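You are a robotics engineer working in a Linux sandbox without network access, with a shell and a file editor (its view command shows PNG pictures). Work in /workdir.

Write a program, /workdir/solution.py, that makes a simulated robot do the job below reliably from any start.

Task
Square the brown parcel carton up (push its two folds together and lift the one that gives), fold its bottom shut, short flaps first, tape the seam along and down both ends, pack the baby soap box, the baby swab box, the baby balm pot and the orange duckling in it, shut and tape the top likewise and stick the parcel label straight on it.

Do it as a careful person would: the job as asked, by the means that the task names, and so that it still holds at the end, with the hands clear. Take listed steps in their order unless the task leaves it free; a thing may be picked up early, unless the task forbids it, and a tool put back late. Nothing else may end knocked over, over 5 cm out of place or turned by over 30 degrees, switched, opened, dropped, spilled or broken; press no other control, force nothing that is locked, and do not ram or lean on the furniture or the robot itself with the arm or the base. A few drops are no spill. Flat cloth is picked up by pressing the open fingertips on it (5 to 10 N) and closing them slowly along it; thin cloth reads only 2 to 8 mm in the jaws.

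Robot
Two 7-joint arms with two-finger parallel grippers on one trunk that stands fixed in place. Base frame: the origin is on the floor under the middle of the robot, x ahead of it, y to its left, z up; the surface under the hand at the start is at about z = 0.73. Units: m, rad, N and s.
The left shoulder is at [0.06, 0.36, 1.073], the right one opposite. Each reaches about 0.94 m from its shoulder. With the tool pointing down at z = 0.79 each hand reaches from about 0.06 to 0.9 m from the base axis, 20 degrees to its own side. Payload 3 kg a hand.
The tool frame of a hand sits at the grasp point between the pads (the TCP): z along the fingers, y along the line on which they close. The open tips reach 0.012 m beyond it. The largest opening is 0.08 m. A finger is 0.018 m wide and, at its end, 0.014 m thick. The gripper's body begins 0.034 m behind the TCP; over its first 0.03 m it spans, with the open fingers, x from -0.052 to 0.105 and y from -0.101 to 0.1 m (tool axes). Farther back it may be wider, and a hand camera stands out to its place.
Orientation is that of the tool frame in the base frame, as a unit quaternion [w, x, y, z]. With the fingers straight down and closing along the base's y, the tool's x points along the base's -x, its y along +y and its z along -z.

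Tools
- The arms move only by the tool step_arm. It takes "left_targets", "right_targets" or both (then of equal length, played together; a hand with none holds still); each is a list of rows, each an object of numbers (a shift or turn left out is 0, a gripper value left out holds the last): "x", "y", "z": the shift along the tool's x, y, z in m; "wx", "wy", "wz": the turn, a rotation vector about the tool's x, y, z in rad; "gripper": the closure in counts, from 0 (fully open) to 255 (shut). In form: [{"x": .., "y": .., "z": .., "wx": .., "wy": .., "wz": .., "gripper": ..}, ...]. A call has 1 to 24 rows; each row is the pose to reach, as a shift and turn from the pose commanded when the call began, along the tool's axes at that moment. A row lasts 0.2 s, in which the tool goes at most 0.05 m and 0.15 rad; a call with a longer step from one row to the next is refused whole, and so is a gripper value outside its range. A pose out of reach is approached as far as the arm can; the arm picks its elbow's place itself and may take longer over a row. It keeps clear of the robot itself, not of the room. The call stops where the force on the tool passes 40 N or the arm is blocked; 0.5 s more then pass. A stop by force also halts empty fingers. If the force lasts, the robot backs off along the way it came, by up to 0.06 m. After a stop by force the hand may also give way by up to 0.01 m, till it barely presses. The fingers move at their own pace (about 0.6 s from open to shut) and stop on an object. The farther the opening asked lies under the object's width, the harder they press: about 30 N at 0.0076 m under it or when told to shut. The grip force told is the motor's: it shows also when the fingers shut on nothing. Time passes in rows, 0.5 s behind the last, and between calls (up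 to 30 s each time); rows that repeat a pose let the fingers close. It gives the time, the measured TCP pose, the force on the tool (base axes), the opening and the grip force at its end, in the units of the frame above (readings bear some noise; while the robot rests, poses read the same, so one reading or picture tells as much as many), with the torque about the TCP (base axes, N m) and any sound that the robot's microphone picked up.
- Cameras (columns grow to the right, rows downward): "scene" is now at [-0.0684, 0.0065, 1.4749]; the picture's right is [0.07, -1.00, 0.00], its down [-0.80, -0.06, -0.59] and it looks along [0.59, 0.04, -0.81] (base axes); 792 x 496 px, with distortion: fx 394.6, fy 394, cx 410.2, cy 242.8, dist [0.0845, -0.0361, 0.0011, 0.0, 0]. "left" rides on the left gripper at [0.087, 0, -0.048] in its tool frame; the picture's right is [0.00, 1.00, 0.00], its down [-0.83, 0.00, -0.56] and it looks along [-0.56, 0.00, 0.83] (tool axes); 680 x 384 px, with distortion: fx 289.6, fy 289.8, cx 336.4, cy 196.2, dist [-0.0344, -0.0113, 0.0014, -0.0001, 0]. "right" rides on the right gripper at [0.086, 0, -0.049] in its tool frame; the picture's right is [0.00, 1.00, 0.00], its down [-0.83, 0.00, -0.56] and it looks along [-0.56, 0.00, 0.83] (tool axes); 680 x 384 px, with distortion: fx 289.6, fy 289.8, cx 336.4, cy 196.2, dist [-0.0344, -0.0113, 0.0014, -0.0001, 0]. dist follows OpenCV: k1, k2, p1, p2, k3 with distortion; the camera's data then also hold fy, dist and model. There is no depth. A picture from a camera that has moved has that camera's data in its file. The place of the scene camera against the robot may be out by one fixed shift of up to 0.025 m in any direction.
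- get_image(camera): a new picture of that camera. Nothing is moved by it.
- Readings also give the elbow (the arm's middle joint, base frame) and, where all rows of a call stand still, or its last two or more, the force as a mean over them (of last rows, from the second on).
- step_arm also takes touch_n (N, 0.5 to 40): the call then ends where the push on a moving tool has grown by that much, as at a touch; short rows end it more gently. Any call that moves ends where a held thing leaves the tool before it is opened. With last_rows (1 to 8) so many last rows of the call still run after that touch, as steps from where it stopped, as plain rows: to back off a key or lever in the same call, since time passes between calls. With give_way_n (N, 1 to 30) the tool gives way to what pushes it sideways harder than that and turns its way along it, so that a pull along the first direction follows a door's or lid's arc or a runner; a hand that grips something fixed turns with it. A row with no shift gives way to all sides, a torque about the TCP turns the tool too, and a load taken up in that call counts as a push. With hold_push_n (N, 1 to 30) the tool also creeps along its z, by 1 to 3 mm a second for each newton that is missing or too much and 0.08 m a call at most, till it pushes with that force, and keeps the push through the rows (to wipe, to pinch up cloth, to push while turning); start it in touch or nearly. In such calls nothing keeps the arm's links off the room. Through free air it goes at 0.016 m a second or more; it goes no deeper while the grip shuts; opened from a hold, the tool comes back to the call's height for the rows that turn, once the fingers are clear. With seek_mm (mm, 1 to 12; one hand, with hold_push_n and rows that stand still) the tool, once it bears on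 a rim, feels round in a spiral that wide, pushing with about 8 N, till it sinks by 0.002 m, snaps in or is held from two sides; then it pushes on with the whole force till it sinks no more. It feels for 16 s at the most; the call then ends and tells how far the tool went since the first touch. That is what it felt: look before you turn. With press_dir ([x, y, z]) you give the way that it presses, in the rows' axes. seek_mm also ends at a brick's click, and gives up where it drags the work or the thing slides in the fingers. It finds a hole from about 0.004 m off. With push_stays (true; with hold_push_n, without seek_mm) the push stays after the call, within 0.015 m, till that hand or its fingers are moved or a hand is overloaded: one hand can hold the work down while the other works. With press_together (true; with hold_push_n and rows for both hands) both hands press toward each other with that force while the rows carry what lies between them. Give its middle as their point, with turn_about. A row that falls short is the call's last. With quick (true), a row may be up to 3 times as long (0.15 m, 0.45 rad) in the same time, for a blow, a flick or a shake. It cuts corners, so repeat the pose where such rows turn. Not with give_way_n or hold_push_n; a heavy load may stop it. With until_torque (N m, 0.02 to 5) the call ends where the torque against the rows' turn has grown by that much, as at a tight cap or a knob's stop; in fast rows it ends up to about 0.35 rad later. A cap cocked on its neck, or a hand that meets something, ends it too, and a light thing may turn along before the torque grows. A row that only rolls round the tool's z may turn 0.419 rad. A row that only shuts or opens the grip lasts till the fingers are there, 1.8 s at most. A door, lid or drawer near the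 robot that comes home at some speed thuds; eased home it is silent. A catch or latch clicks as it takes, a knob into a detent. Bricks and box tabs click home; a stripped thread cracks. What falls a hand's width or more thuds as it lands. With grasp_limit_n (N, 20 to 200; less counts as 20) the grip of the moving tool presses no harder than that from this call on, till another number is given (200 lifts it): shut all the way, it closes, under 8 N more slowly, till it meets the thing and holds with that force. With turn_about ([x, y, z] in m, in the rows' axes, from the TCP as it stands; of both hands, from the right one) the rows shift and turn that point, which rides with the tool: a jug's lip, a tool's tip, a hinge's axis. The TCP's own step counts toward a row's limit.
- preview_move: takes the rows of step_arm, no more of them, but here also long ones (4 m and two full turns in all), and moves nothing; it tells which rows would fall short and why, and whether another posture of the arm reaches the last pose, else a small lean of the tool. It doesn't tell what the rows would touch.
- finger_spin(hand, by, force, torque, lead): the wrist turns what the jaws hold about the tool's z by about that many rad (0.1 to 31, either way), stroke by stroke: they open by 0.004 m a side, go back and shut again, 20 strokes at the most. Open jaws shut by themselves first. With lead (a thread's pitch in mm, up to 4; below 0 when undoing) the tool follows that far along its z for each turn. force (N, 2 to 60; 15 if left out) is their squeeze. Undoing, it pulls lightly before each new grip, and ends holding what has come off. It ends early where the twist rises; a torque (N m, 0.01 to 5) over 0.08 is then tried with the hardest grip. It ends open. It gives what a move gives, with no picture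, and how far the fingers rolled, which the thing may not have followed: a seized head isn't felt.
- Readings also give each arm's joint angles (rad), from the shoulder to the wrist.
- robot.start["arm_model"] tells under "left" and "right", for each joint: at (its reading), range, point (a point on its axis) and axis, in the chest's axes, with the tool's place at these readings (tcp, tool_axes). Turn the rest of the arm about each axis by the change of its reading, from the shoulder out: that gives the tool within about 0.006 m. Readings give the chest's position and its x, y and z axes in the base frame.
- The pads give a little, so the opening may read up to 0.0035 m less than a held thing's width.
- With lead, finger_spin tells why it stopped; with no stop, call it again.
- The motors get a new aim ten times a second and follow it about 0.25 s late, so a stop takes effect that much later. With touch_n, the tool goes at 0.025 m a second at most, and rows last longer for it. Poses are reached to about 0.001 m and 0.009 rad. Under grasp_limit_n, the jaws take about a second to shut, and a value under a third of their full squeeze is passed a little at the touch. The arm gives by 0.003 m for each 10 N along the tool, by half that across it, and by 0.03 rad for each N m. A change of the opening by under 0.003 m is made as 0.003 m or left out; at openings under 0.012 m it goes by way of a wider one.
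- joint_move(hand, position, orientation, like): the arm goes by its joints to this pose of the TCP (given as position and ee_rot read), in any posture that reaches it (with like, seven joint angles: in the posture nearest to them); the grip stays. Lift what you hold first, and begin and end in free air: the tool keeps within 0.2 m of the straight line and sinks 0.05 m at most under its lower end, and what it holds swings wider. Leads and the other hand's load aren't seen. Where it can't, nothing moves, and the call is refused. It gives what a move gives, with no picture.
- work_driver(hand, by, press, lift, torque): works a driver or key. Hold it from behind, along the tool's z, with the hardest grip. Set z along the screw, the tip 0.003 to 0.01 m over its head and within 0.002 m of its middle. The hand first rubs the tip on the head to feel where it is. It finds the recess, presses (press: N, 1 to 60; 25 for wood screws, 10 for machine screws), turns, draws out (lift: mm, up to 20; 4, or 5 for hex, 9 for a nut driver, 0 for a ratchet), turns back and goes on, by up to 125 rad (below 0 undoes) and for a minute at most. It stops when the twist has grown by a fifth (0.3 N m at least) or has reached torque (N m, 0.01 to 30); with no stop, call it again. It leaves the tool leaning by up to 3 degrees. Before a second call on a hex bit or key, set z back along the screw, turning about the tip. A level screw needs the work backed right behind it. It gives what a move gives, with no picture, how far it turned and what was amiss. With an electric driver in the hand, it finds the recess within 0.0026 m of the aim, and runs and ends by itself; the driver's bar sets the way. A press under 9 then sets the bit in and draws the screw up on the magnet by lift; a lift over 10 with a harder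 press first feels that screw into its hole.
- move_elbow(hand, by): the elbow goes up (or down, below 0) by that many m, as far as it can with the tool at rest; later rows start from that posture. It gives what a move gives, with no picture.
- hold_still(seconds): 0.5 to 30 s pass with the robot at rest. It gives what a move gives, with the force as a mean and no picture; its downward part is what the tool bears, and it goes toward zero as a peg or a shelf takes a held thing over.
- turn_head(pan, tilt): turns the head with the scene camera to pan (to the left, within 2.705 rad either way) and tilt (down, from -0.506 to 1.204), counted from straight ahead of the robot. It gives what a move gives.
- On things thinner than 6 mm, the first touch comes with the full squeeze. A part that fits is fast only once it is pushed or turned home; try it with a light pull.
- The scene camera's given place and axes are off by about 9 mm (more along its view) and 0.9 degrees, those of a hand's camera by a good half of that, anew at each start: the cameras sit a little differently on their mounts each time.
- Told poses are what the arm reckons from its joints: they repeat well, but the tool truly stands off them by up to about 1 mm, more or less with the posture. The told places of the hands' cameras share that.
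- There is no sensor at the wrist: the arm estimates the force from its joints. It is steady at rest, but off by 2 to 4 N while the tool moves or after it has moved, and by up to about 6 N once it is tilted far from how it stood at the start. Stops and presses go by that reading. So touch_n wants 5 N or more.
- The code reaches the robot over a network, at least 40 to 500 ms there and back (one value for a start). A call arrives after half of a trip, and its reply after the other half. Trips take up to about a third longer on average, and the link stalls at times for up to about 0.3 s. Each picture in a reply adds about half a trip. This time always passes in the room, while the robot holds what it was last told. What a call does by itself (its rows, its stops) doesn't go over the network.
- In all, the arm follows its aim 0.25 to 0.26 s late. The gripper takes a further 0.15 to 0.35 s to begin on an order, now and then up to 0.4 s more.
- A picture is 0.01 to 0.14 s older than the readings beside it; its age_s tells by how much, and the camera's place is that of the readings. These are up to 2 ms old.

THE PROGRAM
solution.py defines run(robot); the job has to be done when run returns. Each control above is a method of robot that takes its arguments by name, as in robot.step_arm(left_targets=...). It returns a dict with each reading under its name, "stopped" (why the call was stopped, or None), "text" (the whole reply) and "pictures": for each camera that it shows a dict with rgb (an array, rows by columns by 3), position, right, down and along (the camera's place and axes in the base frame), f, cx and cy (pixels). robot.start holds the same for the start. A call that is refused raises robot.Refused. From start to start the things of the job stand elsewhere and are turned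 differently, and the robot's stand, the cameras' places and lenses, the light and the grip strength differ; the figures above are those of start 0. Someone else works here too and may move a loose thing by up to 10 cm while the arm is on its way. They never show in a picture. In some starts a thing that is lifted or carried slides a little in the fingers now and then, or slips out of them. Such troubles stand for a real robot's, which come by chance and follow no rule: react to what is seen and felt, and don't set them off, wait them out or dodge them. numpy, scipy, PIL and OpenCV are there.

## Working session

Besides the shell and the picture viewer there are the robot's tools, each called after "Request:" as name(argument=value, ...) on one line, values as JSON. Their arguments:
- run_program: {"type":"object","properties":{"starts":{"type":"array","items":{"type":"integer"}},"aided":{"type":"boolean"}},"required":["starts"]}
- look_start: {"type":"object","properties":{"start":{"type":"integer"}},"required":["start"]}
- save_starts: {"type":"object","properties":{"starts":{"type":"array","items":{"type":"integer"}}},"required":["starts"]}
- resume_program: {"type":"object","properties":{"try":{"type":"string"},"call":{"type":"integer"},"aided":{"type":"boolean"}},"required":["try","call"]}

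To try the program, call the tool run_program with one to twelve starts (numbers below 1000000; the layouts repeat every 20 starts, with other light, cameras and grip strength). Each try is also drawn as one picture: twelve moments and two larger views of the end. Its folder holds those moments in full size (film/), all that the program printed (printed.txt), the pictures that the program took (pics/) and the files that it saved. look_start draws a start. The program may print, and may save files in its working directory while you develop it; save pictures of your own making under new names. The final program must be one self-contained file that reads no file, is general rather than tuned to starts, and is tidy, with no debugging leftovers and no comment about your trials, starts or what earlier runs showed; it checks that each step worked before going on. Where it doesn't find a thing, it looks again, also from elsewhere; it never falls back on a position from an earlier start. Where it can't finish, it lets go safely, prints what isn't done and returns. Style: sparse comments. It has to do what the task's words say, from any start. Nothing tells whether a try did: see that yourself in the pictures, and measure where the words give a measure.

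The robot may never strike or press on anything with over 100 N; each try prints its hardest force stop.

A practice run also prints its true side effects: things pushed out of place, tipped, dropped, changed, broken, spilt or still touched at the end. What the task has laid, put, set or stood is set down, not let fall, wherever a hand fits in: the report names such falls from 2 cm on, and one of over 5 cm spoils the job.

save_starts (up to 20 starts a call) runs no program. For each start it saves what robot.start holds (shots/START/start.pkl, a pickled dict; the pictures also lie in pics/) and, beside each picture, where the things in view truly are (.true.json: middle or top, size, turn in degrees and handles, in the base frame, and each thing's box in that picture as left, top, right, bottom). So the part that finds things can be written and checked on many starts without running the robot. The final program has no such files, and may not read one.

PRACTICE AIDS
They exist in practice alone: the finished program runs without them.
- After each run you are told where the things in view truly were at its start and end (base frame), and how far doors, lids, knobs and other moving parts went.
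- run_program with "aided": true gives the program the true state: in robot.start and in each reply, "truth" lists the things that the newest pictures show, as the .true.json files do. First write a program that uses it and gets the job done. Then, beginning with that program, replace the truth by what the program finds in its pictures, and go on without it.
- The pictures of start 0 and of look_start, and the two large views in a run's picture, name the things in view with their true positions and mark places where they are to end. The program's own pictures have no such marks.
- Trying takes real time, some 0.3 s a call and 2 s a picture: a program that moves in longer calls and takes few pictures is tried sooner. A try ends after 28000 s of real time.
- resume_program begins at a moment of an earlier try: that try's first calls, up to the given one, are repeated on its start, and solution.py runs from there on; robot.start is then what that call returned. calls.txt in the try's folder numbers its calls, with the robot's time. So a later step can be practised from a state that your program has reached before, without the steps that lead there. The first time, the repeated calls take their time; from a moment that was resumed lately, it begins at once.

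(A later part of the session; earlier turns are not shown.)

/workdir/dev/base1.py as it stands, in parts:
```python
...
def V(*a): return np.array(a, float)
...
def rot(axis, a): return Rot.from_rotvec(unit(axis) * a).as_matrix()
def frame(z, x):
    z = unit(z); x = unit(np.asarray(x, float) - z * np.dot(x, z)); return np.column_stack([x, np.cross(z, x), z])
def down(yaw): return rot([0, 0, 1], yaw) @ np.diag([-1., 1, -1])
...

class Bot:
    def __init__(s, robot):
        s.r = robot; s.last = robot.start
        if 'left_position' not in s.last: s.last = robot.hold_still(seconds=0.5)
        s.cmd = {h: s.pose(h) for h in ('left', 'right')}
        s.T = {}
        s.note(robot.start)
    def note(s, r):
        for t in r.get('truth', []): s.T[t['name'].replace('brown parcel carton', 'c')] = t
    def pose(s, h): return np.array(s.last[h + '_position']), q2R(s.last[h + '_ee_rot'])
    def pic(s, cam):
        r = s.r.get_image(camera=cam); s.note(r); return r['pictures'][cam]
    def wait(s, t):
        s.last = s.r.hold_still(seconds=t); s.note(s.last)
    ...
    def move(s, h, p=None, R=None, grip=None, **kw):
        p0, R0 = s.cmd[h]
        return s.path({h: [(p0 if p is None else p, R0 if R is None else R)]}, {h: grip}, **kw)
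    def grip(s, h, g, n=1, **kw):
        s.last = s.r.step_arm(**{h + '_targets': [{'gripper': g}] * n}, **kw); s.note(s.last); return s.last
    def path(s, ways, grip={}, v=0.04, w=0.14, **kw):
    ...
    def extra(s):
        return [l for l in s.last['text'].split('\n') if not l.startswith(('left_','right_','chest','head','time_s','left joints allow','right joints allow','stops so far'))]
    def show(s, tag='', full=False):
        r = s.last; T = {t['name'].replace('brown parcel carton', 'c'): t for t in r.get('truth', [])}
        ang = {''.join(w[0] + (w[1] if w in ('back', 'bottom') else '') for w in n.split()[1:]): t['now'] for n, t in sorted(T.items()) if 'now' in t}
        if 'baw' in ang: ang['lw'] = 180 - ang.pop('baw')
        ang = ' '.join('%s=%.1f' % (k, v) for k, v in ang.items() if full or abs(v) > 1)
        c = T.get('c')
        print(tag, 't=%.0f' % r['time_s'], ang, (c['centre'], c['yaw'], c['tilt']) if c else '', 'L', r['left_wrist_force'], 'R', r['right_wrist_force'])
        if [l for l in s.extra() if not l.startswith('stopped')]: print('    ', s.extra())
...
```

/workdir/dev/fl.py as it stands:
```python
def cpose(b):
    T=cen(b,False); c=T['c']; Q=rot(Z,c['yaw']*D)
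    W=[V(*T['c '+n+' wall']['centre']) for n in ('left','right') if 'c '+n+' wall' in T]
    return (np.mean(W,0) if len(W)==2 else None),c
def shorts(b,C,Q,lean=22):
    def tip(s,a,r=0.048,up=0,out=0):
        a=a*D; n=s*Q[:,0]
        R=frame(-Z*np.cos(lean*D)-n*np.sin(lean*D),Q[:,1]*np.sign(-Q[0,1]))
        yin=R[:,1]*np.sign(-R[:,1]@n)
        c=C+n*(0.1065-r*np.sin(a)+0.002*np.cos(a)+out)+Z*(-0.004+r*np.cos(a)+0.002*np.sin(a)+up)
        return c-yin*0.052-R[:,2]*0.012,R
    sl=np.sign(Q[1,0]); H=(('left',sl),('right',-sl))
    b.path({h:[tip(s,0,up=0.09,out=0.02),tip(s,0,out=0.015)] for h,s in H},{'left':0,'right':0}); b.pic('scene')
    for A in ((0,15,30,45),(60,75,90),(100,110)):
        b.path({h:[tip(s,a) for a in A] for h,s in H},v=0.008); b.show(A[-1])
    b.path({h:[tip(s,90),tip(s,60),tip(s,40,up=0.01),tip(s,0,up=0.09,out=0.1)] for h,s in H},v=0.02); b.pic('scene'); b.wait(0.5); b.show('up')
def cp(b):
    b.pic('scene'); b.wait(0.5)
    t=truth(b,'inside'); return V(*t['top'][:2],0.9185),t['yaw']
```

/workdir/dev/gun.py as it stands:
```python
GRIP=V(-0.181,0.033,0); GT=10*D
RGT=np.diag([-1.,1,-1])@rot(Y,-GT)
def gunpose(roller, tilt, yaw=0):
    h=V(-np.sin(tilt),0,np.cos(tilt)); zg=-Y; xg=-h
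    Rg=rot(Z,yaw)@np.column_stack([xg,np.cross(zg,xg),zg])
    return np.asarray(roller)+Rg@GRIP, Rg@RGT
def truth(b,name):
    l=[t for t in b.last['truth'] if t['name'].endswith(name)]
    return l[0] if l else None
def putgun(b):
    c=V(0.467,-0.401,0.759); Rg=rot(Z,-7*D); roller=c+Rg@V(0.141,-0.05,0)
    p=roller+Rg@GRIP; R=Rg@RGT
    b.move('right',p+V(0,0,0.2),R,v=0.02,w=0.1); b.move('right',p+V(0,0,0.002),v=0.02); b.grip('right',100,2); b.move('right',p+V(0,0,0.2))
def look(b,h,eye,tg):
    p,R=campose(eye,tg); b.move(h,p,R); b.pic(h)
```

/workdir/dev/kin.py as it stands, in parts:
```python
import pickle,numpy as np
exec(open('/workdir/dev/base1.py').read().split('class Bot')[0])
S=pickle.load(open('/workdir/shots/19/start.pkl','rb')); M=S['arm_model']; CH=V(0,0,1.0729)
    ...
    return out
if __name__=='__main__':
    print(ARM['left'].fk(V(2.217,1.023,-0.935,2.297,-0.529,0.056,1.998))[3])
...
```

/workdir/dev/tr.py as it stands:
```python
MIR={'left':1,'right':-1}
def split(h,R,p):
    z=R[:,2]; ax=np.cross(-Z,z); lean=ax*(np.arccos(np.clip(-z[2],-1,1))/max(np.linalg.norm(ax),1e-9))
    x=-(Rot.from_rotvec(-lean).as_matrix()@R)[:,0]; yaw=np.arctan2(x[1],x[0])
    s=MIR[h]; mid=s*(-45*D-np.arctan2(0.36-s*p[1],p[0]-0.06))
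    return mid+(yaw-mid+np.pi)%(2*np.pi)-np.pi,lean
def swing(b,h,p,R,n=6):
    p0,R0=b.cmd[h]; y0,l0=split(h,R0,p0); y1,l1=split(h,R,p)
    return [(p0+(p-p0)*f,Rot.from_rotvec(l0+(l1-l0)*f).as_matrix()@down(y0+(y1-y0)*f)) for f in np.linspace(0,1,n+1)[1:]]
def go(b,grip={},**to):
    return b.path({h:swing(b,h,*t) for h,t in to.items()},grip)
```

View /tmp/a.png

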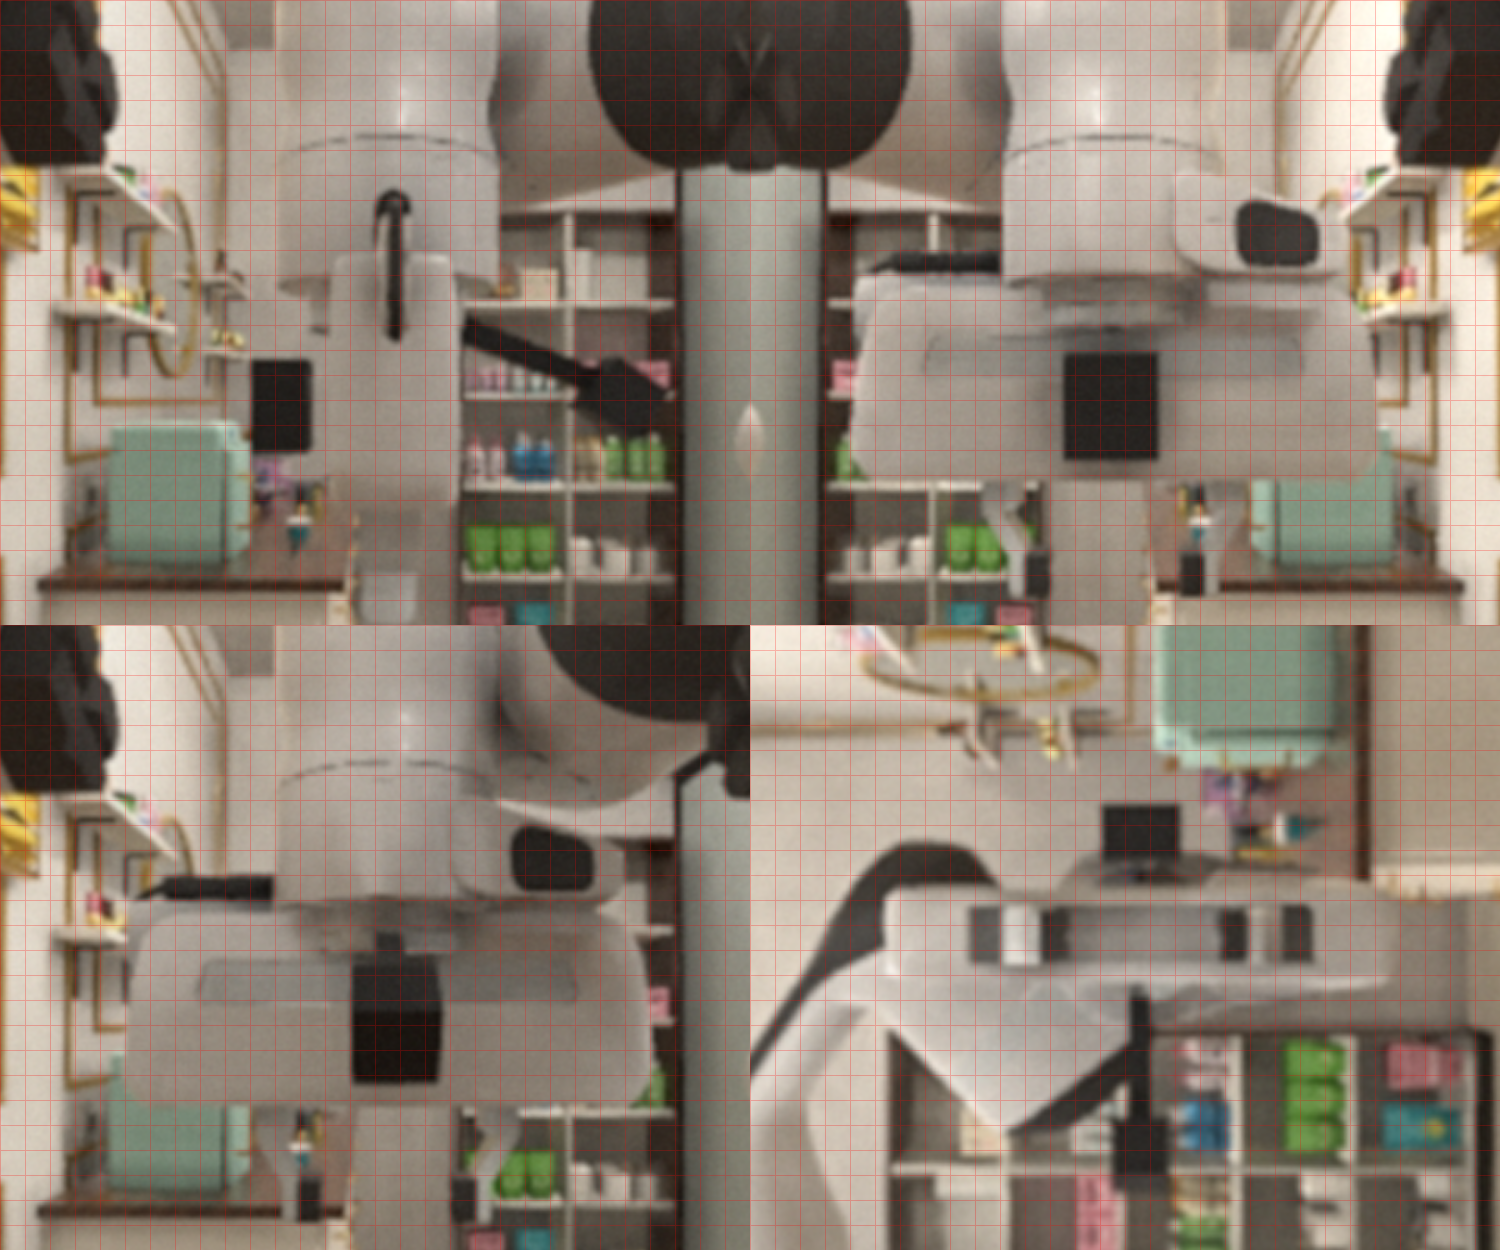

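```bash
cd /workdir; cat > dev/handm.py <<'EOF'
import numpy as np, itertools
exec(open('/workdir/dev/base1.py').read().split('class Bot')[0])
def seg(a,b,n=8): return [np.array(a)+(np.array(b)-np.array(a))*t for t in np.linspace(0,1,n)]
def hand(open_=0.032):
    P=[]
    prof=[(0.0,0.034),(0.093,0.034),(0.099,0.042),(0.101,0.055),(0.098,0.08),(0.093,0.103),(0.09,0.15),(0.044,0.16)]
    for sy in (1,-1):
        for sx in (1,-1):
            for a,b in zip(prof,prof[1:]):
                P+=seg((sx*0.018,sy*a[0],a[1]),(sx*0.018,sy*b[0],b[1]),4)
        P+=seg((-0.052,sy*0.016,0.048),(-0.052,sy*0.016,0.085),5)
        cam=[(0.03,0.1),(0.068,0.068),(0.095,0.055),(0.105,0.072),(0.085,0.087)]
        for a,b in zip(cam,cam[1:]): P+=seg((a[0],sy*0.013,a[1]),(b[0],sy*0.013,b[1]),4)
        for sx in (1,-1): P+=seg((sx*0.009,sy*(open_+0.014),-0.012),(sx*0.01,sy*(open_+0.026),0.034),3)
    for t in np.arange(12)*np.pi/6: P+=seg((0.044*np.cos(t),0.044*np.sin(t),0.115),(0.044*np.cos(t),0.044*np.sin(t),0.25),10)
    P=np.array(P); P[:,2]*=-1; return P
H=hand()
def ori(psi,al,ph): return rot(Z,psi*D)@down(90*D)@rot(X,ph*D)@rot(Y,al*D)
def room(R,z,thl=0,ths=0):
    W=H@R.T; h=W[:,2]+z; m=h<0.919; W=W[m]; h=h[m]
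    lu=0.105+np.maximum(h-0.84,0)*np.tan(ths*D); lv=0.0745+np.maximum(h-0.8435,0)*np.tan(thl*D)
    body=H[m][:,2]<-0.0335
    return (-lu-W[:,0]).max(),(lu-W[:,0]).min(),(-lv-W[:,1]).max(),(lv-W[:,1]).min(),h[body&(np.abs(H[m][:,1])>0.06)].min()
if __name__=='__main__':
    import cv2
    print(ori(0,10,0).round(2))
    ims=[]
    for z in (0.785,0.8):
      row=[]
      for thl,ths in ((0,0),(10,0),(20,0),(20,20),(35,0)):
        im=np.full((150*2,210*2,3),255,np.uint8); best={}
        for psi in range(-60,61,5):
          for al in range(-10,41,5):
            for ph in range(-45,46,5):
                a,b,c,d,lo=room(ori(psi,al,ph),z,thl,ths)
                if a<b and c<d:
                    col=(0,int(200-abs(ph)*4),int(abs(ph)*5))
                    cv2.rectangle(im,(int(210+a*2000),int(150-c*2000)),(int(210+b*2000),int(150-d*2000)),col,1)
        cv2.rectangle(im,(0,0),(419,299),(0,0,0)); cv2.line(im,(210,0),(210,300),(200,200,200)); cv2.line(im,(0,150),(420,150),(200,200,200))
        cv2.putText(im,f'{z} {thl} {ths}',(5,20),0,0.6,(0,0,0)); row.append(im)
      ims.append(np.hstack(row))
    cv2.imwrite('/tmp/a.png',np.vstack(ims))
EOF
time python3 dev/handm.py
```

```text
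[[-0.   -1.   -0.  ]
 [-0.98  0.   -0.17]
 [ 0.17  0.   -0.98]]
real	0m3.762s
user	0m3.887s
sys	0m0.061s
```

View /tmp/a.png

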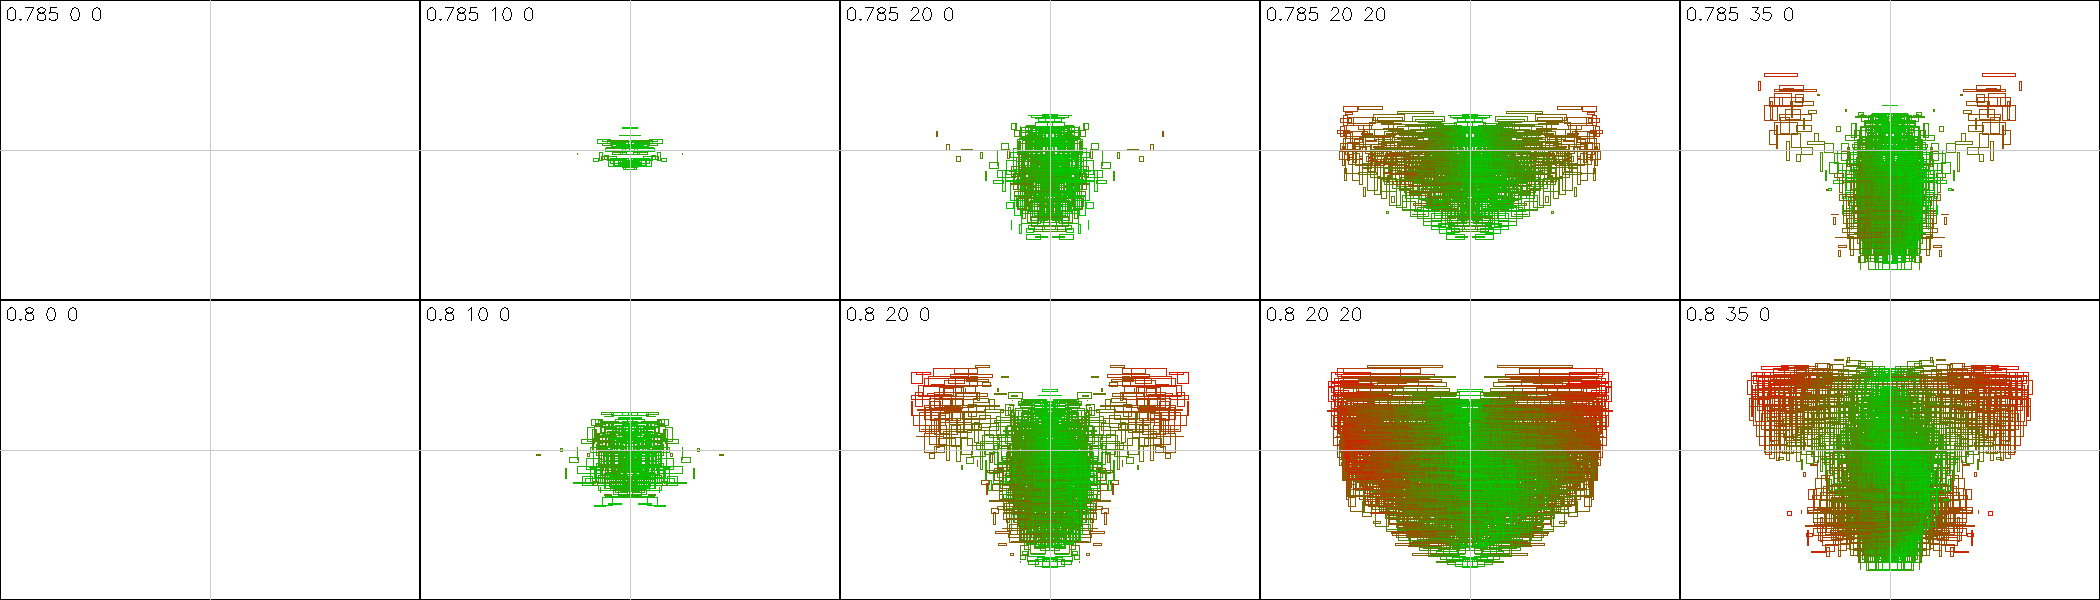

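```bash
cd /workdir; cat > /tmp/q.py <<'EOF'
exec(open('/workdir/dev/handm.py').read().split("if __name__")[0])
G=[(psi,al,ph) for psi in range(-40,41,10) for al in range(-10,41,5) for ph in range(-25,26,5)]
O=[ori(*g) for g in G]
for z in (0.785,0.795):
  for thl,ths in ((30,30),(45,45),(45,0),(60,60)):
    Rm=np.array([room(R,z,thl,ths) for R in O]); print('z',z,thl,ths)
    for u,v in ((0.045,-0.04),(0.045,-0.01),(0.045,0.015),(0.045,0.04),(0,-0.04),(0,0.01)):
        m=np.min([u-Rm[:,0],Rm[:,1]-u,v-Rm[:,2],Rm[:,3]-v],0)
        i=np.argmax(m); k=[j for j in range(len(G)) if G[j][0]==0 and abs(G[j][2])<=15]; j=k[np.argmax(m[k])]
        print('  ',u,v,G[i],'%.1f'%(m[i]*1000),'low %.3f'%Rm[i,4],' | ',G[j],'%.1f'%(m[j]*1000),'low %.3f'%Rm[j,4])
EOF
python3 /tmp/q.py
```

```text
z 0.785 30 30
   0.045 -0.04 (20, 40, 25) -5.0 low 0.759  |  (0, 20, 15) -25.7 low 0.786
   0.045 -0.01 (30, 35, 20) 4.6 low 0.770  |  (0, 10, 15) -22.4 low 0.790
   0.045 0.015 (30, 15, 25) 3.8 low 0.771  |  (0, 0, 15) -19.9 low 0.794
   0.045 0.04 (30, -5, 25) -5.7 low 0.775  |  (0, 0, 15) -19.9 low 0.794
   0 -0.04 (0, 35, 0) 4.0 low 0.803  |  (0, 35, 0) 4.0 low 0.803
   0 0.01 (0, 10, 0) 1.7 low 0.815  |  (0, 10, 0) 1.7 low 0.815
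z 0.785 45 45
   0.045 -0.04 (20, 35, 25) -1.2 low 0.762  |  (0, 20, 15) -25.7 low 0.786
   0.045 -0.01 (30, 25, 20) 6.5 low 0.775  |  (0, 10, 15) -22.0 low 0.790
   0.045 0.015 (30, 15, 25) 4.6 low 0.771  |  (0, 0, 15) -19.1 low 0.794
   0.045 0.04 (30, -10, 25) -2.9 low 0.773  |  (0, 0, 15) -19.1 low 0.794
   0 -0.04 (0, 30, 0) 4.0 low 0.805  |  (0, 30, 0) 4.0 low 0.805
   0 0.01 (0, 10, 0) 1.7 low 0.815  |  (0, 10, 0) 1.7 low 0.815
z 0.785 45 0
   0.045 -0.04 (20, 40, 25) -5.4 low 0.759  |  (0, 20, 15) -27.0 low 0.786
   0.045 -0.01 (40, 30, 15) -2.2 low 0.781  |  (0, 5, 15) -25.3 low 0.792
   0.045 0.015 (40, 15, 25) -0.7 low 0.771  |  (0, 0, 15) -24.8 low 0.794
   0.045 0.04 (40, -5, 25) -9.6 low 0.775  |  (0, 0, 15) -24.8 low 0.794
   0 -0.04 (0, 30, 0) 4.0 low 0.805  |  (0, 30, 0) 4.0 low 0.805
   0 0.01 (0, 10, 0) 1.7 low 0.815  |  (0, 10, 0) 1.7 low 0.815
z 0.785 60 60
   0.045 -0.04 (20, 30, 25) 1.4 low 0.764  |  (0, 15, 15) -23.8 low 0.788
   0.045 -0.01 (20, 25, 25) 9.2 low 0.767  |  (0, 10, 15) -22.0 low 0.790
   0.045 0.015 (30, 15, 25) 4.6 low 0.771  |  (0, 0, 15) -17.7 low 0.794
   0.045 0.04 (30, -10, 25) -2.9 low 0.773  |  (0, 0, 15) -17.7 low 0.794
   0 -0.04 (0, 20, 0) 4.0 low 0.811  |  (0, 20, 0) 4.0 low 0.811
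   0 0.01 (0, 5, 0) 2.6 low 0.817  |  (0, 5, 0) 2.6 low 0.817
z 0.795 30 30
   0.045 -0.04 (20, 40, 25) 0.8 low 0.769  |  (0, 20, 15) -20.9 low 0.796
   0.045 -0.01 (30, 30, 20) 9.7 low 0.782  |  (0, 10, 15) -17.1 low 0.800
   0.045 0.015 (30, 15, 25) 4.8 low 0.781  |  (0, 0, 15) -14.2 low 0.804
   0.045 0.04 (30, -5, 25) 0.1 low 0.785  |  (0, -5, 15) -15.5 low 0.802
   0 -0.04 (-20, 30, 10) 5.3 low 0.799  |  (0, 30, 0) 4.0 low 0.815
   0 0.01 (-20, 5, 0) 3.8 low 0.827  |  (0, 10, 0) 3.3 low 0.825
z 0.795 45 45
   0.045 -0.04 (20, 35, 25) 4.6 low 0.772  |  (0, 20, 15) -19.2 low 0.796
   0.045 -0.01 (20, 25, 25) 12.5 low 0.777  |  (0, 10, 15) -13.6 low 0.800
   0.045 0.015 (40, 15, 25) 9.3 low 0.781  |  (0, 0, 15) -9.1 low 0.804
   0.045 0.04 (30, -5, 25) 2.1 low 0.785  |  (0, -5, 15) -13.1 low 0.802
   0 -0.04 (20, 35, -15) 5.5 low 0.788  |  (0, 25, 0) 4.0 low 0.818
   0 0.01 (0, 5, 0) 5.3 low 0.827  |  (0, 5, 0) 5.3 low 0.827
z 0.795 45 0
   0.045 -0.04 (20, 40, 25) -5.4 low 0.769  |  (0, 15, 15) -26.3 low 0.798
   0.045 -0.01 (40, 30, 15) -0.8 low 0.791  |  (0, 5, 15) -25.2 low 0.802
   0.045 0.015 (40, 15, 25) 1.7 low 0.781  |  (0, 0, 15) -24.8 low 0.804
   0.045 0.04 (40, 0, 25) -6.7 low 0.787  |  (0, 0, 15) -24.8 low 0.804
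   0 -0.04 (20, 35, -15) 5.5 low 0.788  |  (0, 25, 0) 4.0 low 0.818
   0 0.01 (0, 5, 0) 4.0 low 0.827  |  (0, 5, 0) 4.0 low 0.827
z 0.795 60 60
   0.045 -0.04 (10, 30, 25) 13.1 low 0.774  |  (0, 15, 15) -11.6 low 0.798
   0.045 -0.01 (10, 20, 25) 13.3 low 0.779  |  (0, 10, 15) -7.4 low 0.800
   0.045 0.015 (40, 15, 25) 11.1 low 0.781  |  (0, 0, 15) -3.3 low 0.804
   0.045 0.04 (30, -5, 25) 2.6 low 0.785  |  (0, -10, 15) -7.4 low 0.800
   0 -0.04 (20, 35, -15) 5.5 low 0.788  |  (0, 20, 0) 4.7 low 0.821
   0 0.01 (0, 5, 0) 5.3 low 0.827  |  (0, 5, 0) 5.3 low 0.827
```

```bash
cd /workdir; cat > dev/cl.py <<'EOF'
def clamp(P,az,th,beta,s,gap,half=0.0785):
    n=s*rot(Z,az*D)@X
    up=rot(s*n,th*D)@Z; be=beta*D
    R=frame(-n*np.cos(be)-up*np.sin(be),n*np.sin(be)-up*np.cos(be))
    return P+n*(half+gap+0.012*np.cos(be)+0.009*abs(np.sin(be))),R
def both(P,az,th,be,gap,up=0): return {h:clamp(P+up*Z,az,th,be,s,gap) for h,s in MIR.items()}
def two(b,L,tag='',grip={},**kw):
    b.path({h:[w[h] for w in L] for h in MIR},grip,**kw)
    c=truth(b,'inside'); cc=truth(b,'carton')
    if tag!='': print(tag,c and c['top'],cc and (cc['yaw'],cc['tilt']),b.last['left_wrist_force'],b.last['right_wrist_force'],np.round(b.last['left_joint angles'],1),np.round(b.last['right_joint angles'],1),b.extra())
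def cxy(b):
    b.pic('scene'); b.wait(0.5); c=truth(b,'carton'); W=truth(b,'inside')
    return (V(*W['top'][:2],0) if W else None),c
EOF
cat > dev/e32.py <<'EOF'
def run(robot):
    b = Bot(robot); C=V(0.474,-0.122,0.895); az=126; be=65
    go(b,{'left':0,'right':0},**both(C,az,0,be,0.02,0.08)); b.pic('scene')
    two(b,[both(C,az,0,be,0.015)]); two(b,[both(C,az,0,be,0.0)],'in',v=0.005)
    two(b,[both(C,a,0,be,0.0) for a in range(120,89,-6)],'turned',w=0.07)
    E=V(0.474,-0.06,0.895); two(b,[both(E,90,0,be,0.0)],'moved',v=0.01)
    two(b,[both(E,90,0,be,0.03)]); P,c=cxy(b); print(P)
    C=V(P[0],-0.06,0.832); B=12; az=90; g=-0.005
    two(b,[both(E,90,0,B,0.025,0.02),both(C,90,0,B,0.015)],'ready')
    two(b,[both(C,az,0,B,0.002)],v=0.01); two(b,[both(C,az,0,B,g)],'clamp',v=0.003)
    P=V(0.48,-0.06,0.92)
    two(b,[both(P,az,0,B,g)],'up',v=0.015)
    two(b,[both(P,90,t,B-2*B*t/180,g) for t in range(15,181,15)],180,v=0.02,w=0.1); b.pic('scene')
    E=V(0.48,-0.06,0.8165)
    two(b,[both(E,90,180,-B,g,0.015)],v=0.02); two(b,[both(E,90,180,-B,g,-0.004)],'down',v=0.003,touch_n=5); print(b.pose('left')[0])
    two(b,[both(E,90,180,-B,0.02,0.003),both(E,90,180,-B,0.04,0.2)],v=0.02)
    two(b,[both(E,90,t,60-72*t/180,0.04,0.2) for t in range(150,-1,-30)],'back',{'left':255,'right':255}); b.pic('scene'); b.wait(0.5); b.show('free',True)
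    H=V(0.48,-0.06,0.8435)
    def tip(a,r=0.058,up=0,inn=0):
        out={}
        for h,s in MIR.items():
            n=s*Y; R=frame(-n*0.5-Z*0.866,n); t=a*D
            c=H+n*(0.0765+r*np.sin(t)-(0.002+inn)*np.cos(t))+Z*(r*np.cos(t)+(0.002+inn)*np.sin(t)+up)
            out[h]=(c-R[:,0]*0.009-R[:,2]*0.012,R)
        return out
    two(b,[tip(0,up=0.05,inn=0.02),tip(0,inn=0.02)],'in'); b.pic('scene')
    for A in ((0,10),(20,30),(40,50),(60,)):
        two(b,[tip(a,inn=0.01*max(0,1-a/30)) for a in A],v=0.008); b.show(A[-1])
    b.pic('scene')
    two(b,[tip(40),tip(20,inn=0.005),tip(20,up=0.08)],v=0.02); b.pic('scene'); b.wait(0.5); b.show('rest',True)
    go(b,left=(V(0.45,0.3,1.05),down(0)),right=(V(0.45,-0.45,1.05),down(0))); b.pic('scene'); b.wait(0.5); b.show('end',True)
EOF
cat dev/base1.py dev/sq.py dev/fl.py dev/gun.py dev/tr.py dev/cl.py dev/e32.py > solution.py
```

```text
(no output)
```

Request:
resume_program(try="045_start19", call=189, aided=true)

```text
start 19: the program ran to its end; ended at 407 s after 36 calls; force stops 0; side effects: none; picture: runs/054_start19/film.png
truly, at the start (base frame, m): brown parcel carton middle [0.496, -0.112, 0.732], turned 0.0 degrees; baby soap box middle [0.394, 0.339, 0.754], turned 5.0 degrees; brown parcel carton inside top [0.496, -0.162, 0.808], turned 0.0 degrees; baby swab box middle [0.516, 0.272, 0.759], turned 15.0 degrees; baby balm pot middle [0.411, 0.252, 0.758], turned -79.0 degrees; orange duckling middle [0.5, 0.359, 0.761], turned -149.0 degrees; parcel label middle [0.673, 0.147, 0.805], turned -67.0 degrees; brown parcel carton left bottom flap middle [0.466, -0.202, 0.738], turned to 0.0 degrees (shut 90.0, open 0.0); brown parcel carton left wall middle [0.465, -0.112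, 0.738], turned to 2.0 degrees (shut 90.0, open 0.0); brown parcel carton front bottom flap middle [0.496, -0.206, 0.732], turned to 0.0 degrees (shut 90.0, open 0.0); brown parcel carton back bottom flap middle [0.646, -0.206, 0.741], turned to 0.0 degrees (shut 90.0, open 0.0); brown parcel carton back wall middle [0.645, -0.112, 0.741], turned to 178.0 degrees (shut 90.0, open 0.0); brown parcel carton left top flap middle [0.465, -0.022, 0.738], turned to 0.0 degrees (shut 90.0, open 0.0); gift board middle [0.457, 0.307, 0.734], turned -79.0 degrees; brown parcel carton front top flap middle [0.495, -0.018, 0.732], turned to 0.0 degrees (shut 90.0, open 0.0); blue tape gun middle [0.467, -0.401, 0.759], turned -7.0 degrees
truly, at the end (base frame, m): brown parcel carton middle [0.48, 0.017, 0.787], turned 0.0 degrees; baby soap box middle [0.394, 0.339, 0.754], turned 5.0 degrees; brown parcel carton inside top [0.48, -0.06, 0.738], turned 0.0 degrees; baby swab box middle [0.516, 0.272, 0.759], turned 15.0 degrees; baby balm pot middle [0.411, 0.252, 0.758], turned -79.0 degrees; orange duckling middle [0.5, 0.359, 0.761], turned -149.0 degrees; parcel label middle [0.673, 0.147, 0.805], turned -67.0 degrees; blue tape gun middle [0.47, -0.402, 0.759], turned -7.0 degrees; gift board middle [0.457, 0.307, 0.734], turned -79.0 degrees; brown parcel carton front top flap middle [0.48, 0.034, 0.877], turned to -27.2 degrees (shut 90.0, open 0.0); brown parcel carton back top flap middle [0.486, -0.155, 0.877], turned to -27.5 degrees (shut 90.0, open 0.0); label feeder middle [0.696, 0.158, 0.767], turned -67.0 degrees; brown parcel carton left top flap middle [0.375, -0.06, 0.877], turned to -1.3 degrees (shut 90.0, open 0.0); brown parcel carton back wall middle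 [0.486, -0.137, 0.787], turned to 92.3 degrees (shut 90.0, open 0.0); brown parcel carton right top flap middle [0.589, -0.06, 0.877], turned to 0.8 degrees (shut 90.0, open 0.0)
truly, parts that move: brown parcel carton left bottom flap turns from 90 (shut) to 0 (open) degrees: 0 at the start, 0 to 89.9 on the way, 89.9 at the end; brown parcel carton left wall turns from 90 (shut) to 0 (open) degrees: 2 at the start, 2 to 87.7 on the way, 87.7 at the end; brown parcel carton front bottom flap turns from 90 (shut) to 0 (open) degrees: 0 at the start, 0 to 90.2 on the way, 90.1 at the end; brown parcel carton back bottom flap turns from 90 (shut) to 0 (open) degrees: 0 at the start, 0 to 90.2 on the way, 90.1 at the end; brown parcel carton back wall turns from 90 (shut) to 0 (open) degrees: 178 at the start, 92.3 to 178 on the way, 92.3 at the end; brown parcel carton left top flap turns from 90 (shut) to 0 (open) degrees: 0 at the start, -1.3 to 0 on the way, -1.3 at the end; brown parcel carton front top flap turns from 90 (shut) to 0 (open) degrees: 0 at the start, -57.3 to 0.6 on the way, -27.2 at the end; brown parcel carton right bottom flap turns from 90 (shut) to 0 (open) degrees: 89.9 at the start, 89.9 to 89.9 on the way, 89.9 at the end
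moved [0.476, -0.061, 0.911] (-180.0, 90) [0.2, -0.7, -1.3] [0.4, -1.9, 3.0] [ 0.4  0.2  0.2  2.4  0.8  0.4 -1.7] [-0.   0.   0.4  2.6  0.9  0.5 -1.9] []
[ 0.476 -0.061  0.   ]
ready [0.476, -0.061, 0.911] (-180.0, 90) [2.7, -1.1, -3.5] [1.7, 2.2, 5.8] [ 0.1  0.5  0.2  2.3  1.8  1.2 -2.9] [-0.2  0.5  0.3  2.4  1.5  1.3 -2.9] []
clamp [0.478, -0.06, 0.911] (-180.0, 90) [0.3, 7.8, -2.9] [1.9, -7.0, 5.2] [ 0.2  0.5  0.2  2.3  1.8  1.2 -2.9] [-0.2  0.5  0.3  2.4  1.5  1.2 -2.9] []
up [0.482, -0.059, 0.999] (-180.0, 90) [1.0, 9.4, -5.0] [1.2, -7.8, 4.4] [ 0.2  0.3  0.2  2.4  1.8  1.2 -2.7] [-0.2  0.2  0.3  2.5  1.5  1.3 -2.7] []
180 [0.48, -0.064, 0.835] (-1.0, 88) [-2.6, 9.2, -4.6] [5.3, -6.9, 4.9] [0.  0.3 0.3 2.4 1.8 1.1 0.4] [-0.2  0.2  0.3  2.5  1.5  1.3  0.4] []
  stop: stopped in row 5 (left hand): the force on the tool changed by as much
down [0.48, -0.061, 0.738] (-1.0, 90) [3.4, -1.1, -5.3] [0.8, 1.7, 5.9] [0.1 0.6 0.3 2.3 1.8 1.1 0.2] [-0.2  0.5  0.3  2.4  1.5  1.2  0.2] ["stopped in row 5 (left hand): the force on the tool changed by as much as was asked; the commanded pose now lies on the row's line, as far along as the tool got"]
[0.4808 0.0315 0.8227]
back [0.48, -0.061, 0.738] (-1.0, 90) [1.3, -2.9, -3.2] [0.6, -0.9, 2.6] [ 0.1 -0.1  0.4  2.4  0.8  0.7 -1.6] [-0.1 -0.3  0.4  2.5  0.8  0.9 -1.9] []
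free t=389 babof=90.2 batf=0.7 fbof=90.2 ftf=0.6 ltf=-1.3 lw=87.7 rtf=0.8 rw=87.7 ([0.481, 0.016, 0.787], -1.0, 90) L [1.4, -2.8, -3.2] R [0.6, -0.9, 2.5]
in [0.48, -0.061, 0.738] (-1.0, 90) [0.9, -0.9, -1.5] [0.2, -0.4, 3.7] [ 0.2  0.2  0.5  2.3  0.9  0.4 -1.7] [-0.   0.1  0.5  2.5  1.   0.5 -1.9] []
10 t=393 babof=90.2 batf=-8.5 fbof=90.2 ftf=-8.9 ltf=-1.3 lw=87.7 rw=87.7 ([0.48, 0.016, 0.787], 0.0, 90) L [0.5, -5.6, -1.6] R [1.4, 1.9, 2.7]
30 t=395 babof=90.2 batf=-28.0 fbof=90.2 ftf=-28.2 ltf=-1.3 lw=87.7 rw=87.7 ([0.48, 0.017, 0.787], 0.0, 90) L [0.5, -6.2, -1.0] R [-0.5, 5.5, 5.9]
50 t=396 babof=90.2 batf=-46.9 fbof=90.2 ftf=-47.1 ltf=-1.3 lw=87.7 rw=87.7 ([0.48, 0.017, 0.787], 0.0, 90) L [1.7, -5.6, -0.9] R [1.7, 4.5, 8.4]
60 t=397 babof=90.2 batf=-57.3 fbof=90.2 ftf=-56.6 ltf=-1.3 lw=87.7 rw=87.7 ([0.48, 0.017, 0.787], 0.0, 90) L [0.3, -3.6, -0.8] R [0.9, 3.2, 9.1]
rest t=402 babof=90.1 batf=-27.5 fbof=90.1 ftf=-27.2 ltf=-1.3 lw=87.7 rtf=0.8 rw=87.7 ([0.48, 0.017, 0.787], 0.0, 90) L [1.8, -0.9, -4.3] R [0.8, 0.1, 2.9]
end t=407 batf=-27.5 ftf=-27.2 ltf=-1.3 rtf=0.8 lw=87.7 ([0.48, 0.017, 0.787], 0.0, 90) L [-1.1, -2.2, -2.2] R [0.4, -0.8, 1.0]
```

```bash
cd /workdir; cat > /tmp/q.py <<'EOF'
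exec(open('/workdir/dev/handm.py').read().split("if __name__")[0])
for z in (0.766,0.774,0.782,0.80,0.815):
  for thl in (27,40):
    s=''
    for al in (15,20,25,30,35,40):
        a,b,c,d,lo=room(ori(0,al,0),z,thl,0); s+=' | %d: %3.0f %3.0f'%(al,-d*1000,-c*1000)
    print(z,thl,s)
for psi in (0,10,15,20,25,30):
    a,b,c,d,lo=room(ori(psi,30,0),0.774,35,0); print(psi,np.round(V(a,b,-d,-c)*1000))
EOF
python3 /tmp/q.py; tail -1 runs/054_start19/calls.txt
```

```text
0.766 27  | 15:  -2  -3 | 20:   3   7 | 25:  10  18 | 30:  25  29 | 35:  46  39 | 40:  72  50
0.766 40  | 15:  -2  -3 | 20:   3  10 | 25:   9  22 | 30:  21  35 | 35:  33  47 | 40:  48  59
0.774 27  | 15:  -2   1 | 20:   3  12 | 25:   9  22 | 30:  21  33 | 35:  42  44 | 40:  65  54
0.774 40  | 15:  -2   4 | 20:   3  16 | 25:   9  29 | 30:  14  41 | 35:  28  53 | 40:  41  60
0.782 27  | 15:  -5   5 | 20:   3  16 | 25:   9  26 | 30:  16  37 | 35:  35  48 | 40:  57  58
0.782 40  | 15:  -5  11 | 20:   3  23 | 25:   9  36 | 30:  13  48 | 35:  21  60 | 40:  35  60
0.8 27  | 15:  -9  14 | 20:  -4  25 | 25:   3  35 | 30:  11  46 | 35:  24  57 | 40:  44  60
0.8 40  | 15:  -9  26 | 20:  -4  38 | 25:   2  51 | 30:  10  61 | 35:  17  60 | 40:  20  60
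0.815 27  | 15: -14  22 | 20:  -9  32 | 25:  -4  43 | 30:   3  54 | 35:  12  60 | 40:  29  60
0.815 40  | 15: -16  38 | 20:  -9  51 | 25:  -4  61 | 30:   1  61 | 35:   8  60 | 40:  17  60
0 [-4.  4. 15. 38.]
10 [ 2.  8. 14. 36.]
15 [ 5. 11. 14. 36.]
20 [11. 14. 14. 37.]
25 [15. 18. 20. 36.]
30 [18. 22. 25. 29.]
225 406.9 s hold_still
```

```bash
cd /workdir; cat >> dev/cl.py <<'EOF'
def goy(b,h,p,yaw,al=0,grip=None):
    y0,a0=b.ya
    p0=b.cmd[h][0]
    b.path({h:[(p0+(p-p0)*f,down((y0+(yaw-y0)*f)*D)@rot(Y,(a0+(al-a0)*f)*D)) for f in np.linspace(0,1,7)[1:]]},{h:grip}); b.ya=(yaw,al)
EOF
cat > dev/e33.py <<'EOF'
def run(robot):
    b = Bot(robot); b.pic('scene'); b.wait(0.5)
    T={n:truth(b,n) for n in ('soap box','swab box','balm pot','duckling')}
    H=V(0.482,-0.06,0.8435)
    def tip(a,r=0.058,up=0,inn=0):
        out={}
        for h,s in MIR.items():
            n=s*Y; R=frame(-n*0.5-Z*0.866,n); t=a*D
            c=H+n*(0.0765+r*np.sin(t)-(0.002+inn)*np.cos(t))+Z*(r*np.cos(t)+(0.002+inn)*np.sin(t)+up)
            out[h]=(c-R[:,0]*0.009-R[:,2]*0.012,R)
        return out
    go(b,{'left':255,'right':255},**tip(25,up=0.06,inn=0.02))
    two(b,[tip(a) for a in (25,40,55,70,82)],v=0.012); b.show(82)
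    two(b,[tip(55),tip(35,inn=0.005),tip(20,up=0.08)],v=0.02); b.pic('scene'); b.wait(0.5); b.show('rest',True)
    go(b,left=(V(0.45,0.3,1.05),down(0)),right=(V(0.45,-0.45,1.05),down(0))); b.ya=(0,0)
    for n,turn,side,v,off,base,al in (('soap box',0,1,0.026,0.005,0.735,30),('swab box',90,-1,0.033,0.01,0.735,30),('balm pot',0,1,0.03,0,0.767,28),('duckling',0,-1,0.04,0,0.777,28)):
        t=T[n]; c=V(*t['centre']); yaw=(t['yaw']+turn+180)%180-180+ (0)
        if n=='balm pot': yaw=-135
        hh=t['size'][2]; top=c[2]+hh/2; dz=0.006 if n=='duckling' else 0.002
        R=down(yaw*D)@rot(Y,20*D)
        p=V(c[0],c[1],top-dz)-off*down(yaw*D)[:,0]
        if n=='duckling': p+=0.011*rot(Z,t['yaw']*D)@X
        goy(b,'left',p+0.12*Z,yaw,20,0); b.move('left',p+0.03*Z); b.pic('left'); b.move('left',p,v=0.005,touch_n=6)
        b.grip('left',255,1,grasp_limit_n=20); print(n,yaw,b.last['left_opening'],b.last['left_grip_force'],b.last['left_joint angles'])
        b.move('left',V(c[0],c[1],0.97))
        q=V(H[0],H[1]+side*v,0)
        goy(b,'left',q+Z*0.96,-90*side,al); b.pic('left')
        zt=base+hh-dz+0.004
        for z in (0.88,0.85,0.82,0.80,zt):
            if z>=zt: b.move('left',q+Z*z,v=0.01); b.show(z)
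        print(b.last['left_joint angles'],truth(b,n)); b.pic('scene')
        w=b.last['left_opening']
        b.grip('left',int(max(0,255*(1-(w+0.012)/0.08))),2); b.move('left',q+Z*0.96,v=0.02); b.pic('left'); b.wait(0.5); print(truth(b,n))
    goy(b,'left',V(0.45,0.3,1.05),0); b.pic('scene')
EOF
cat dev/base1.py dev/sq.py dev/fl.py dev/gun.py dev/tr.py dev/cl.py dev/e33.py > solution.py
```

```text
(no output)
```

Request:
resume_program(try="054_start19", call=225, aided=true)

```text
start 19: the program ran to its end; ended at 559 s after 81 calls; force stops 0; side effects: none; picture: runs/055_start19/film.png
truly, at the start (base frame, m): brown parcel carton middle [0.496, -0.112, 0.732], turned 0.0 degrees; baby soap box middle [0.394, 0.339, 0.754], turned 5.0 degrees; brown parcel carton inside top [0.496, -0.162, 0.808], turned 0.0 degrees; baby swab box middle [0.516, 0.272, 0.759], turned 15.0 degrees; baby balm pot middle [0.411, 0.252, 0.758], turned -79.0 degrees; orange duckling middle [0.5, 0.359, 0.761], turned -149.0 degrees; parcel label middle [0.673, 0.147, 0.805], turned -67.0 degrees; brown parcel carton left bottom flap middle [0.466, -0.202, 0.738], turned to 0.0 degrees (shut 90.0, open 0.0); brown parcel carton left wall middle [0.465, -0.112, 0.738], turned to 2.0 degrees (shut 90.0, open 0.0); brown parcel carton front bottom flap middle [0.496, -0.206, 0.732], turned to 0.0 degrees (shut 90.0, open 0.0); brown parcel carton back bottom flap middle [0.646, -0.206, 0.741], turned to 0.0 degrees (shut 90.0, open 0.0); brown parcel carton back wall middle [0.645, -0.112, 0.741], turned to 178.0 degrees (shut 90.0, open 0.0); brown parcel carton left top flap middle [0.465, -0.022, 0.738], turned to 0.0 degrees (shut 90.0, open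 0.0); gift board middle [0.457, 0.307, 0.734], turned -79.0 degrees; brown parcel carton front top flap middle [0.495, -0.018, 0.732], turned to 0.0 degrees (shut 90.0, open 0.0); blue tape gun middle [0.467, -0.401, 0.759], turned -7.0 degrees
truly, at the end (base frame, m): brown parcel carton middle [0.472, 0.007, 0.787], turned 2.0 degrees; baby soap box middle [0.476, -0.038, 0.761], turned 92.0 degrees; baby swab box middle [0.479, -0.121, 0.758], turned -178.0 degrees; baby balm pot middle [0.477, -0.074, 0.787], turned -25.0 degrees; orange duckling middle [0.48, -0.115, 0.823], turned 90.0 degrees; parcel label middle [0.673, 0.147, 0.805], turned -67.0 degrees; blue tape gun middle [0.47, -0.402, 0.759], turned -7.0 degrees; gift board middle [0.456, 0.307, 0.734], turned -79.0 degrees; brown parcel carton front top flap middle [0.472, 0.031, 0.872], turned to -39.5 degrees (shut 90.0, open 0.0); brown parcel carton back top flap middle [0.484, -0.17, 0.873], turned to -38.6 degrees (shut 90.0, open 0.0); brown parcel carton back wall middle [0.483, -0.146, 0.787], turned to 92.3 degrees (shut 90.0, open 0.0); label feeder middle [0.696, 0.158, 0.767], turned -67.0 degrees; brown parcel carton left top flap middle [0.37, -0.073, 0.877], turned to -1.4 degrees (shut 90.0, open 0.0); brown parcel carton right top flap middle [0.585, -0.066, 0.877], turned to -1.5 degrees (shut 90.0, open 0.0)
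truly, parts that move: brown parcel carton left bottom flap turns from 90 (shut) to 0 (open) degrees: 0 at the start, 0 to 89.9 on the way, 89.7 at the end; brown parcel carton left wall turns from 90 (shut) to 0 (open) degrees: 2 at the start, 2 to 87.7 on the way, 87.7 at the end; brown parcel carton front bottom flap turns from 90 (shut) to 0 (open) degrees: 0 at the start, 0 to 90.2 on the way, 90 at the end; brown parcel carton back bottom flap turns from 90 (shut) to 0 (open) degrees: 0 at the start, 0 to 90.2 on the way, 90.1 at the end; brown parcel carton back wall turns from 90 (shut) to 0 (open) degrees: 178 at the start, 92.3 to 178 on the way, 92.3 at the end; brown parcel carton left top flap turns from 90 (shut) to 0 (open) degrees: 0 at the start, -1.4 to 0 on the way, -1.4 at the end; brown parcel carton front top flap turns from 90 (shut) to 0 (open) degrees: 0 at the start, -81 to 0.6 on the way, -39.5 at the end; brown parcel carton right bottom flap turns from 90 (shut) to 0 (open) degrees: 89.9 at the start, 89.7 to 89.9 on the way, 89.7 at the end
, 1.2]
0.779 t=482 babof=90.1 batf=-38.6 fbof=90.1 lbof=89.8 ltf=-1.4 lw=87.7 rbof=89.8 rw=87.7 ([0.478, 0.013, 0.787], 0.0, 90) L [-0.6, -0.4, -0.3] R [1.2, -1.0, 1.1]
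[0.908, 0.649, -0.073, 2.002, 1.365, 0.389, 1.154] {'name': 'baby swab box', 'centre': [0.48, -0.108, 0.767], 'size': [0.074, 0.048, 0.042], 'yaw': 180.0, 'tilt': 28, 'foot_top_z': [0.737, 0.797]}
{'name': 'baby swab box', 'centre': [0.48, -0.115, 0.758], 'size': [0.074, 0.048, 0.042], 'yaw': 179.0, 'tilt': 0, 'foot_top_z': [0.737, 0.779]}
balm pot -135 0.0499 15.8 [0.693, 0.3, -0.445, 2.677, -1.463, 0.178, -0.641]
0.88 t=512 batf=-38.6 fbof=90.1 ftf=-39.6 lbof=89.8 ltf=-1.4 lw=87.7 rbof=89.8 rw=87.7 ([0.478, 0.013, 0.787], 0.0, 90) L [1.0, -2.0, -2.0] R [1.9, -1.2, 1.0]
0.85 t=514 batf=-38.6 fbof=90.1 ftf=-39.6 lbof=89.8 ltf=-1.4 lw=87.7 rbof=89.8 rw=87.7 ([0.478, 0.013, 0.787], 0.0, 90) L [-1.8, -0.6, -1.6] R [1.9, -1.2, 0.9]
0.82 t=515 babof=90.1 fbof=90.1 ftf=-39.6 lbof=89.8 ltf=-1.4 lw=87.7 rbof=89.8 rw=87.7 ([0.478, 0.013, 0.787], 0.0, 90) L [-0.4, -2.7, 1.9] R [1.9, -1.2, 0.9]
0.809 t=516 babof=90.1 fbof=90.1 ftf=-39.6 lbof=89.8 ltf=-1.4 lw=87.7 rbof=89.8 rw=87.7 ([0.478, 0.015, 0.787], -1.0, 90) L [-2.4, -3.9, 14.2] R [2.0, -1.3, 0.7]
[0.955, 0.651, -0.127, 1.803, -0.281, 1.077, -0.555] {'name': 'baby balm pot', 'centre': [0.481, -0.028, 0.799], 'size': [0.051, 0.051, 0.04], 'yaw': -33.0, 'tilt': 18, 'foot_top_z': [0.769, 0.829]}
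{'name': 'baby balm pot', 'centre': [0.481, -0.029, 0.799], 'size': [0.051, 0.051, 0.04], 'yaw': -33.0, 'tilt': 18, 'foot_top_z': [0.769, 0.829]}
duckling -149.0 0.0234 15.8 [0.428, 0.45, -0.524, 2.424, -1.93, -0.049, -0.684]
0.88 t=546 babof=90.1 batf=-38.6 ftf=-39.6 lbof=89.8 ltf=-1.4 lw=87.7 rbof=89.8 rw=87.7 ([0.478, 0.015, 0.787], -1.0, 90) L [-1.7, -1.5, -2.3] R [0.2, -1.3, 0.4]
0.85 t=548 babof=90.1 batf=-38.6 fbof=90.1 ftf=-39.5 ltf=-1.4 lw=87.7 rbof=89.8 rw=87.7 ([0.472, 0.007, 0.787], 2.0, 90) L [-0.2, -1.7, -1.8] R [0.3, -0.8, 0.6]
0.8220000000000001 t=549 babof=90.1 batf=-38.6 fbof=90.1 lbof=89.8 ltf=-1.4 lw=87.7 rbof=89.8 rtf=-1.6 rw=87.7 ([0.472, 0.007, 0.787], 2.0, 90) L [-1.4, -2.0, 9.9] R [0.7, -0.9, 0.3]
[0.778, 0.539, 0.07, 2.063, 1.082, 0.332, 1.391] {'name': 'orange duckling', 'centre': [0.48, -0.115, 0.821], 'size': [0.051, 0.04, 0.047], 'yaw': 90.0, 'tilt': 42, 'foot_top_z': [0.786, 0.856]}
{'name': 'orange duckling', 'centre': [0.48, -0.115, 0.823], 'size': [0.051, 0.04, 0.047], 'yaw': 90.0, 'tilt': 38, 'foot_top_z': [0.788, 0.857]}
```

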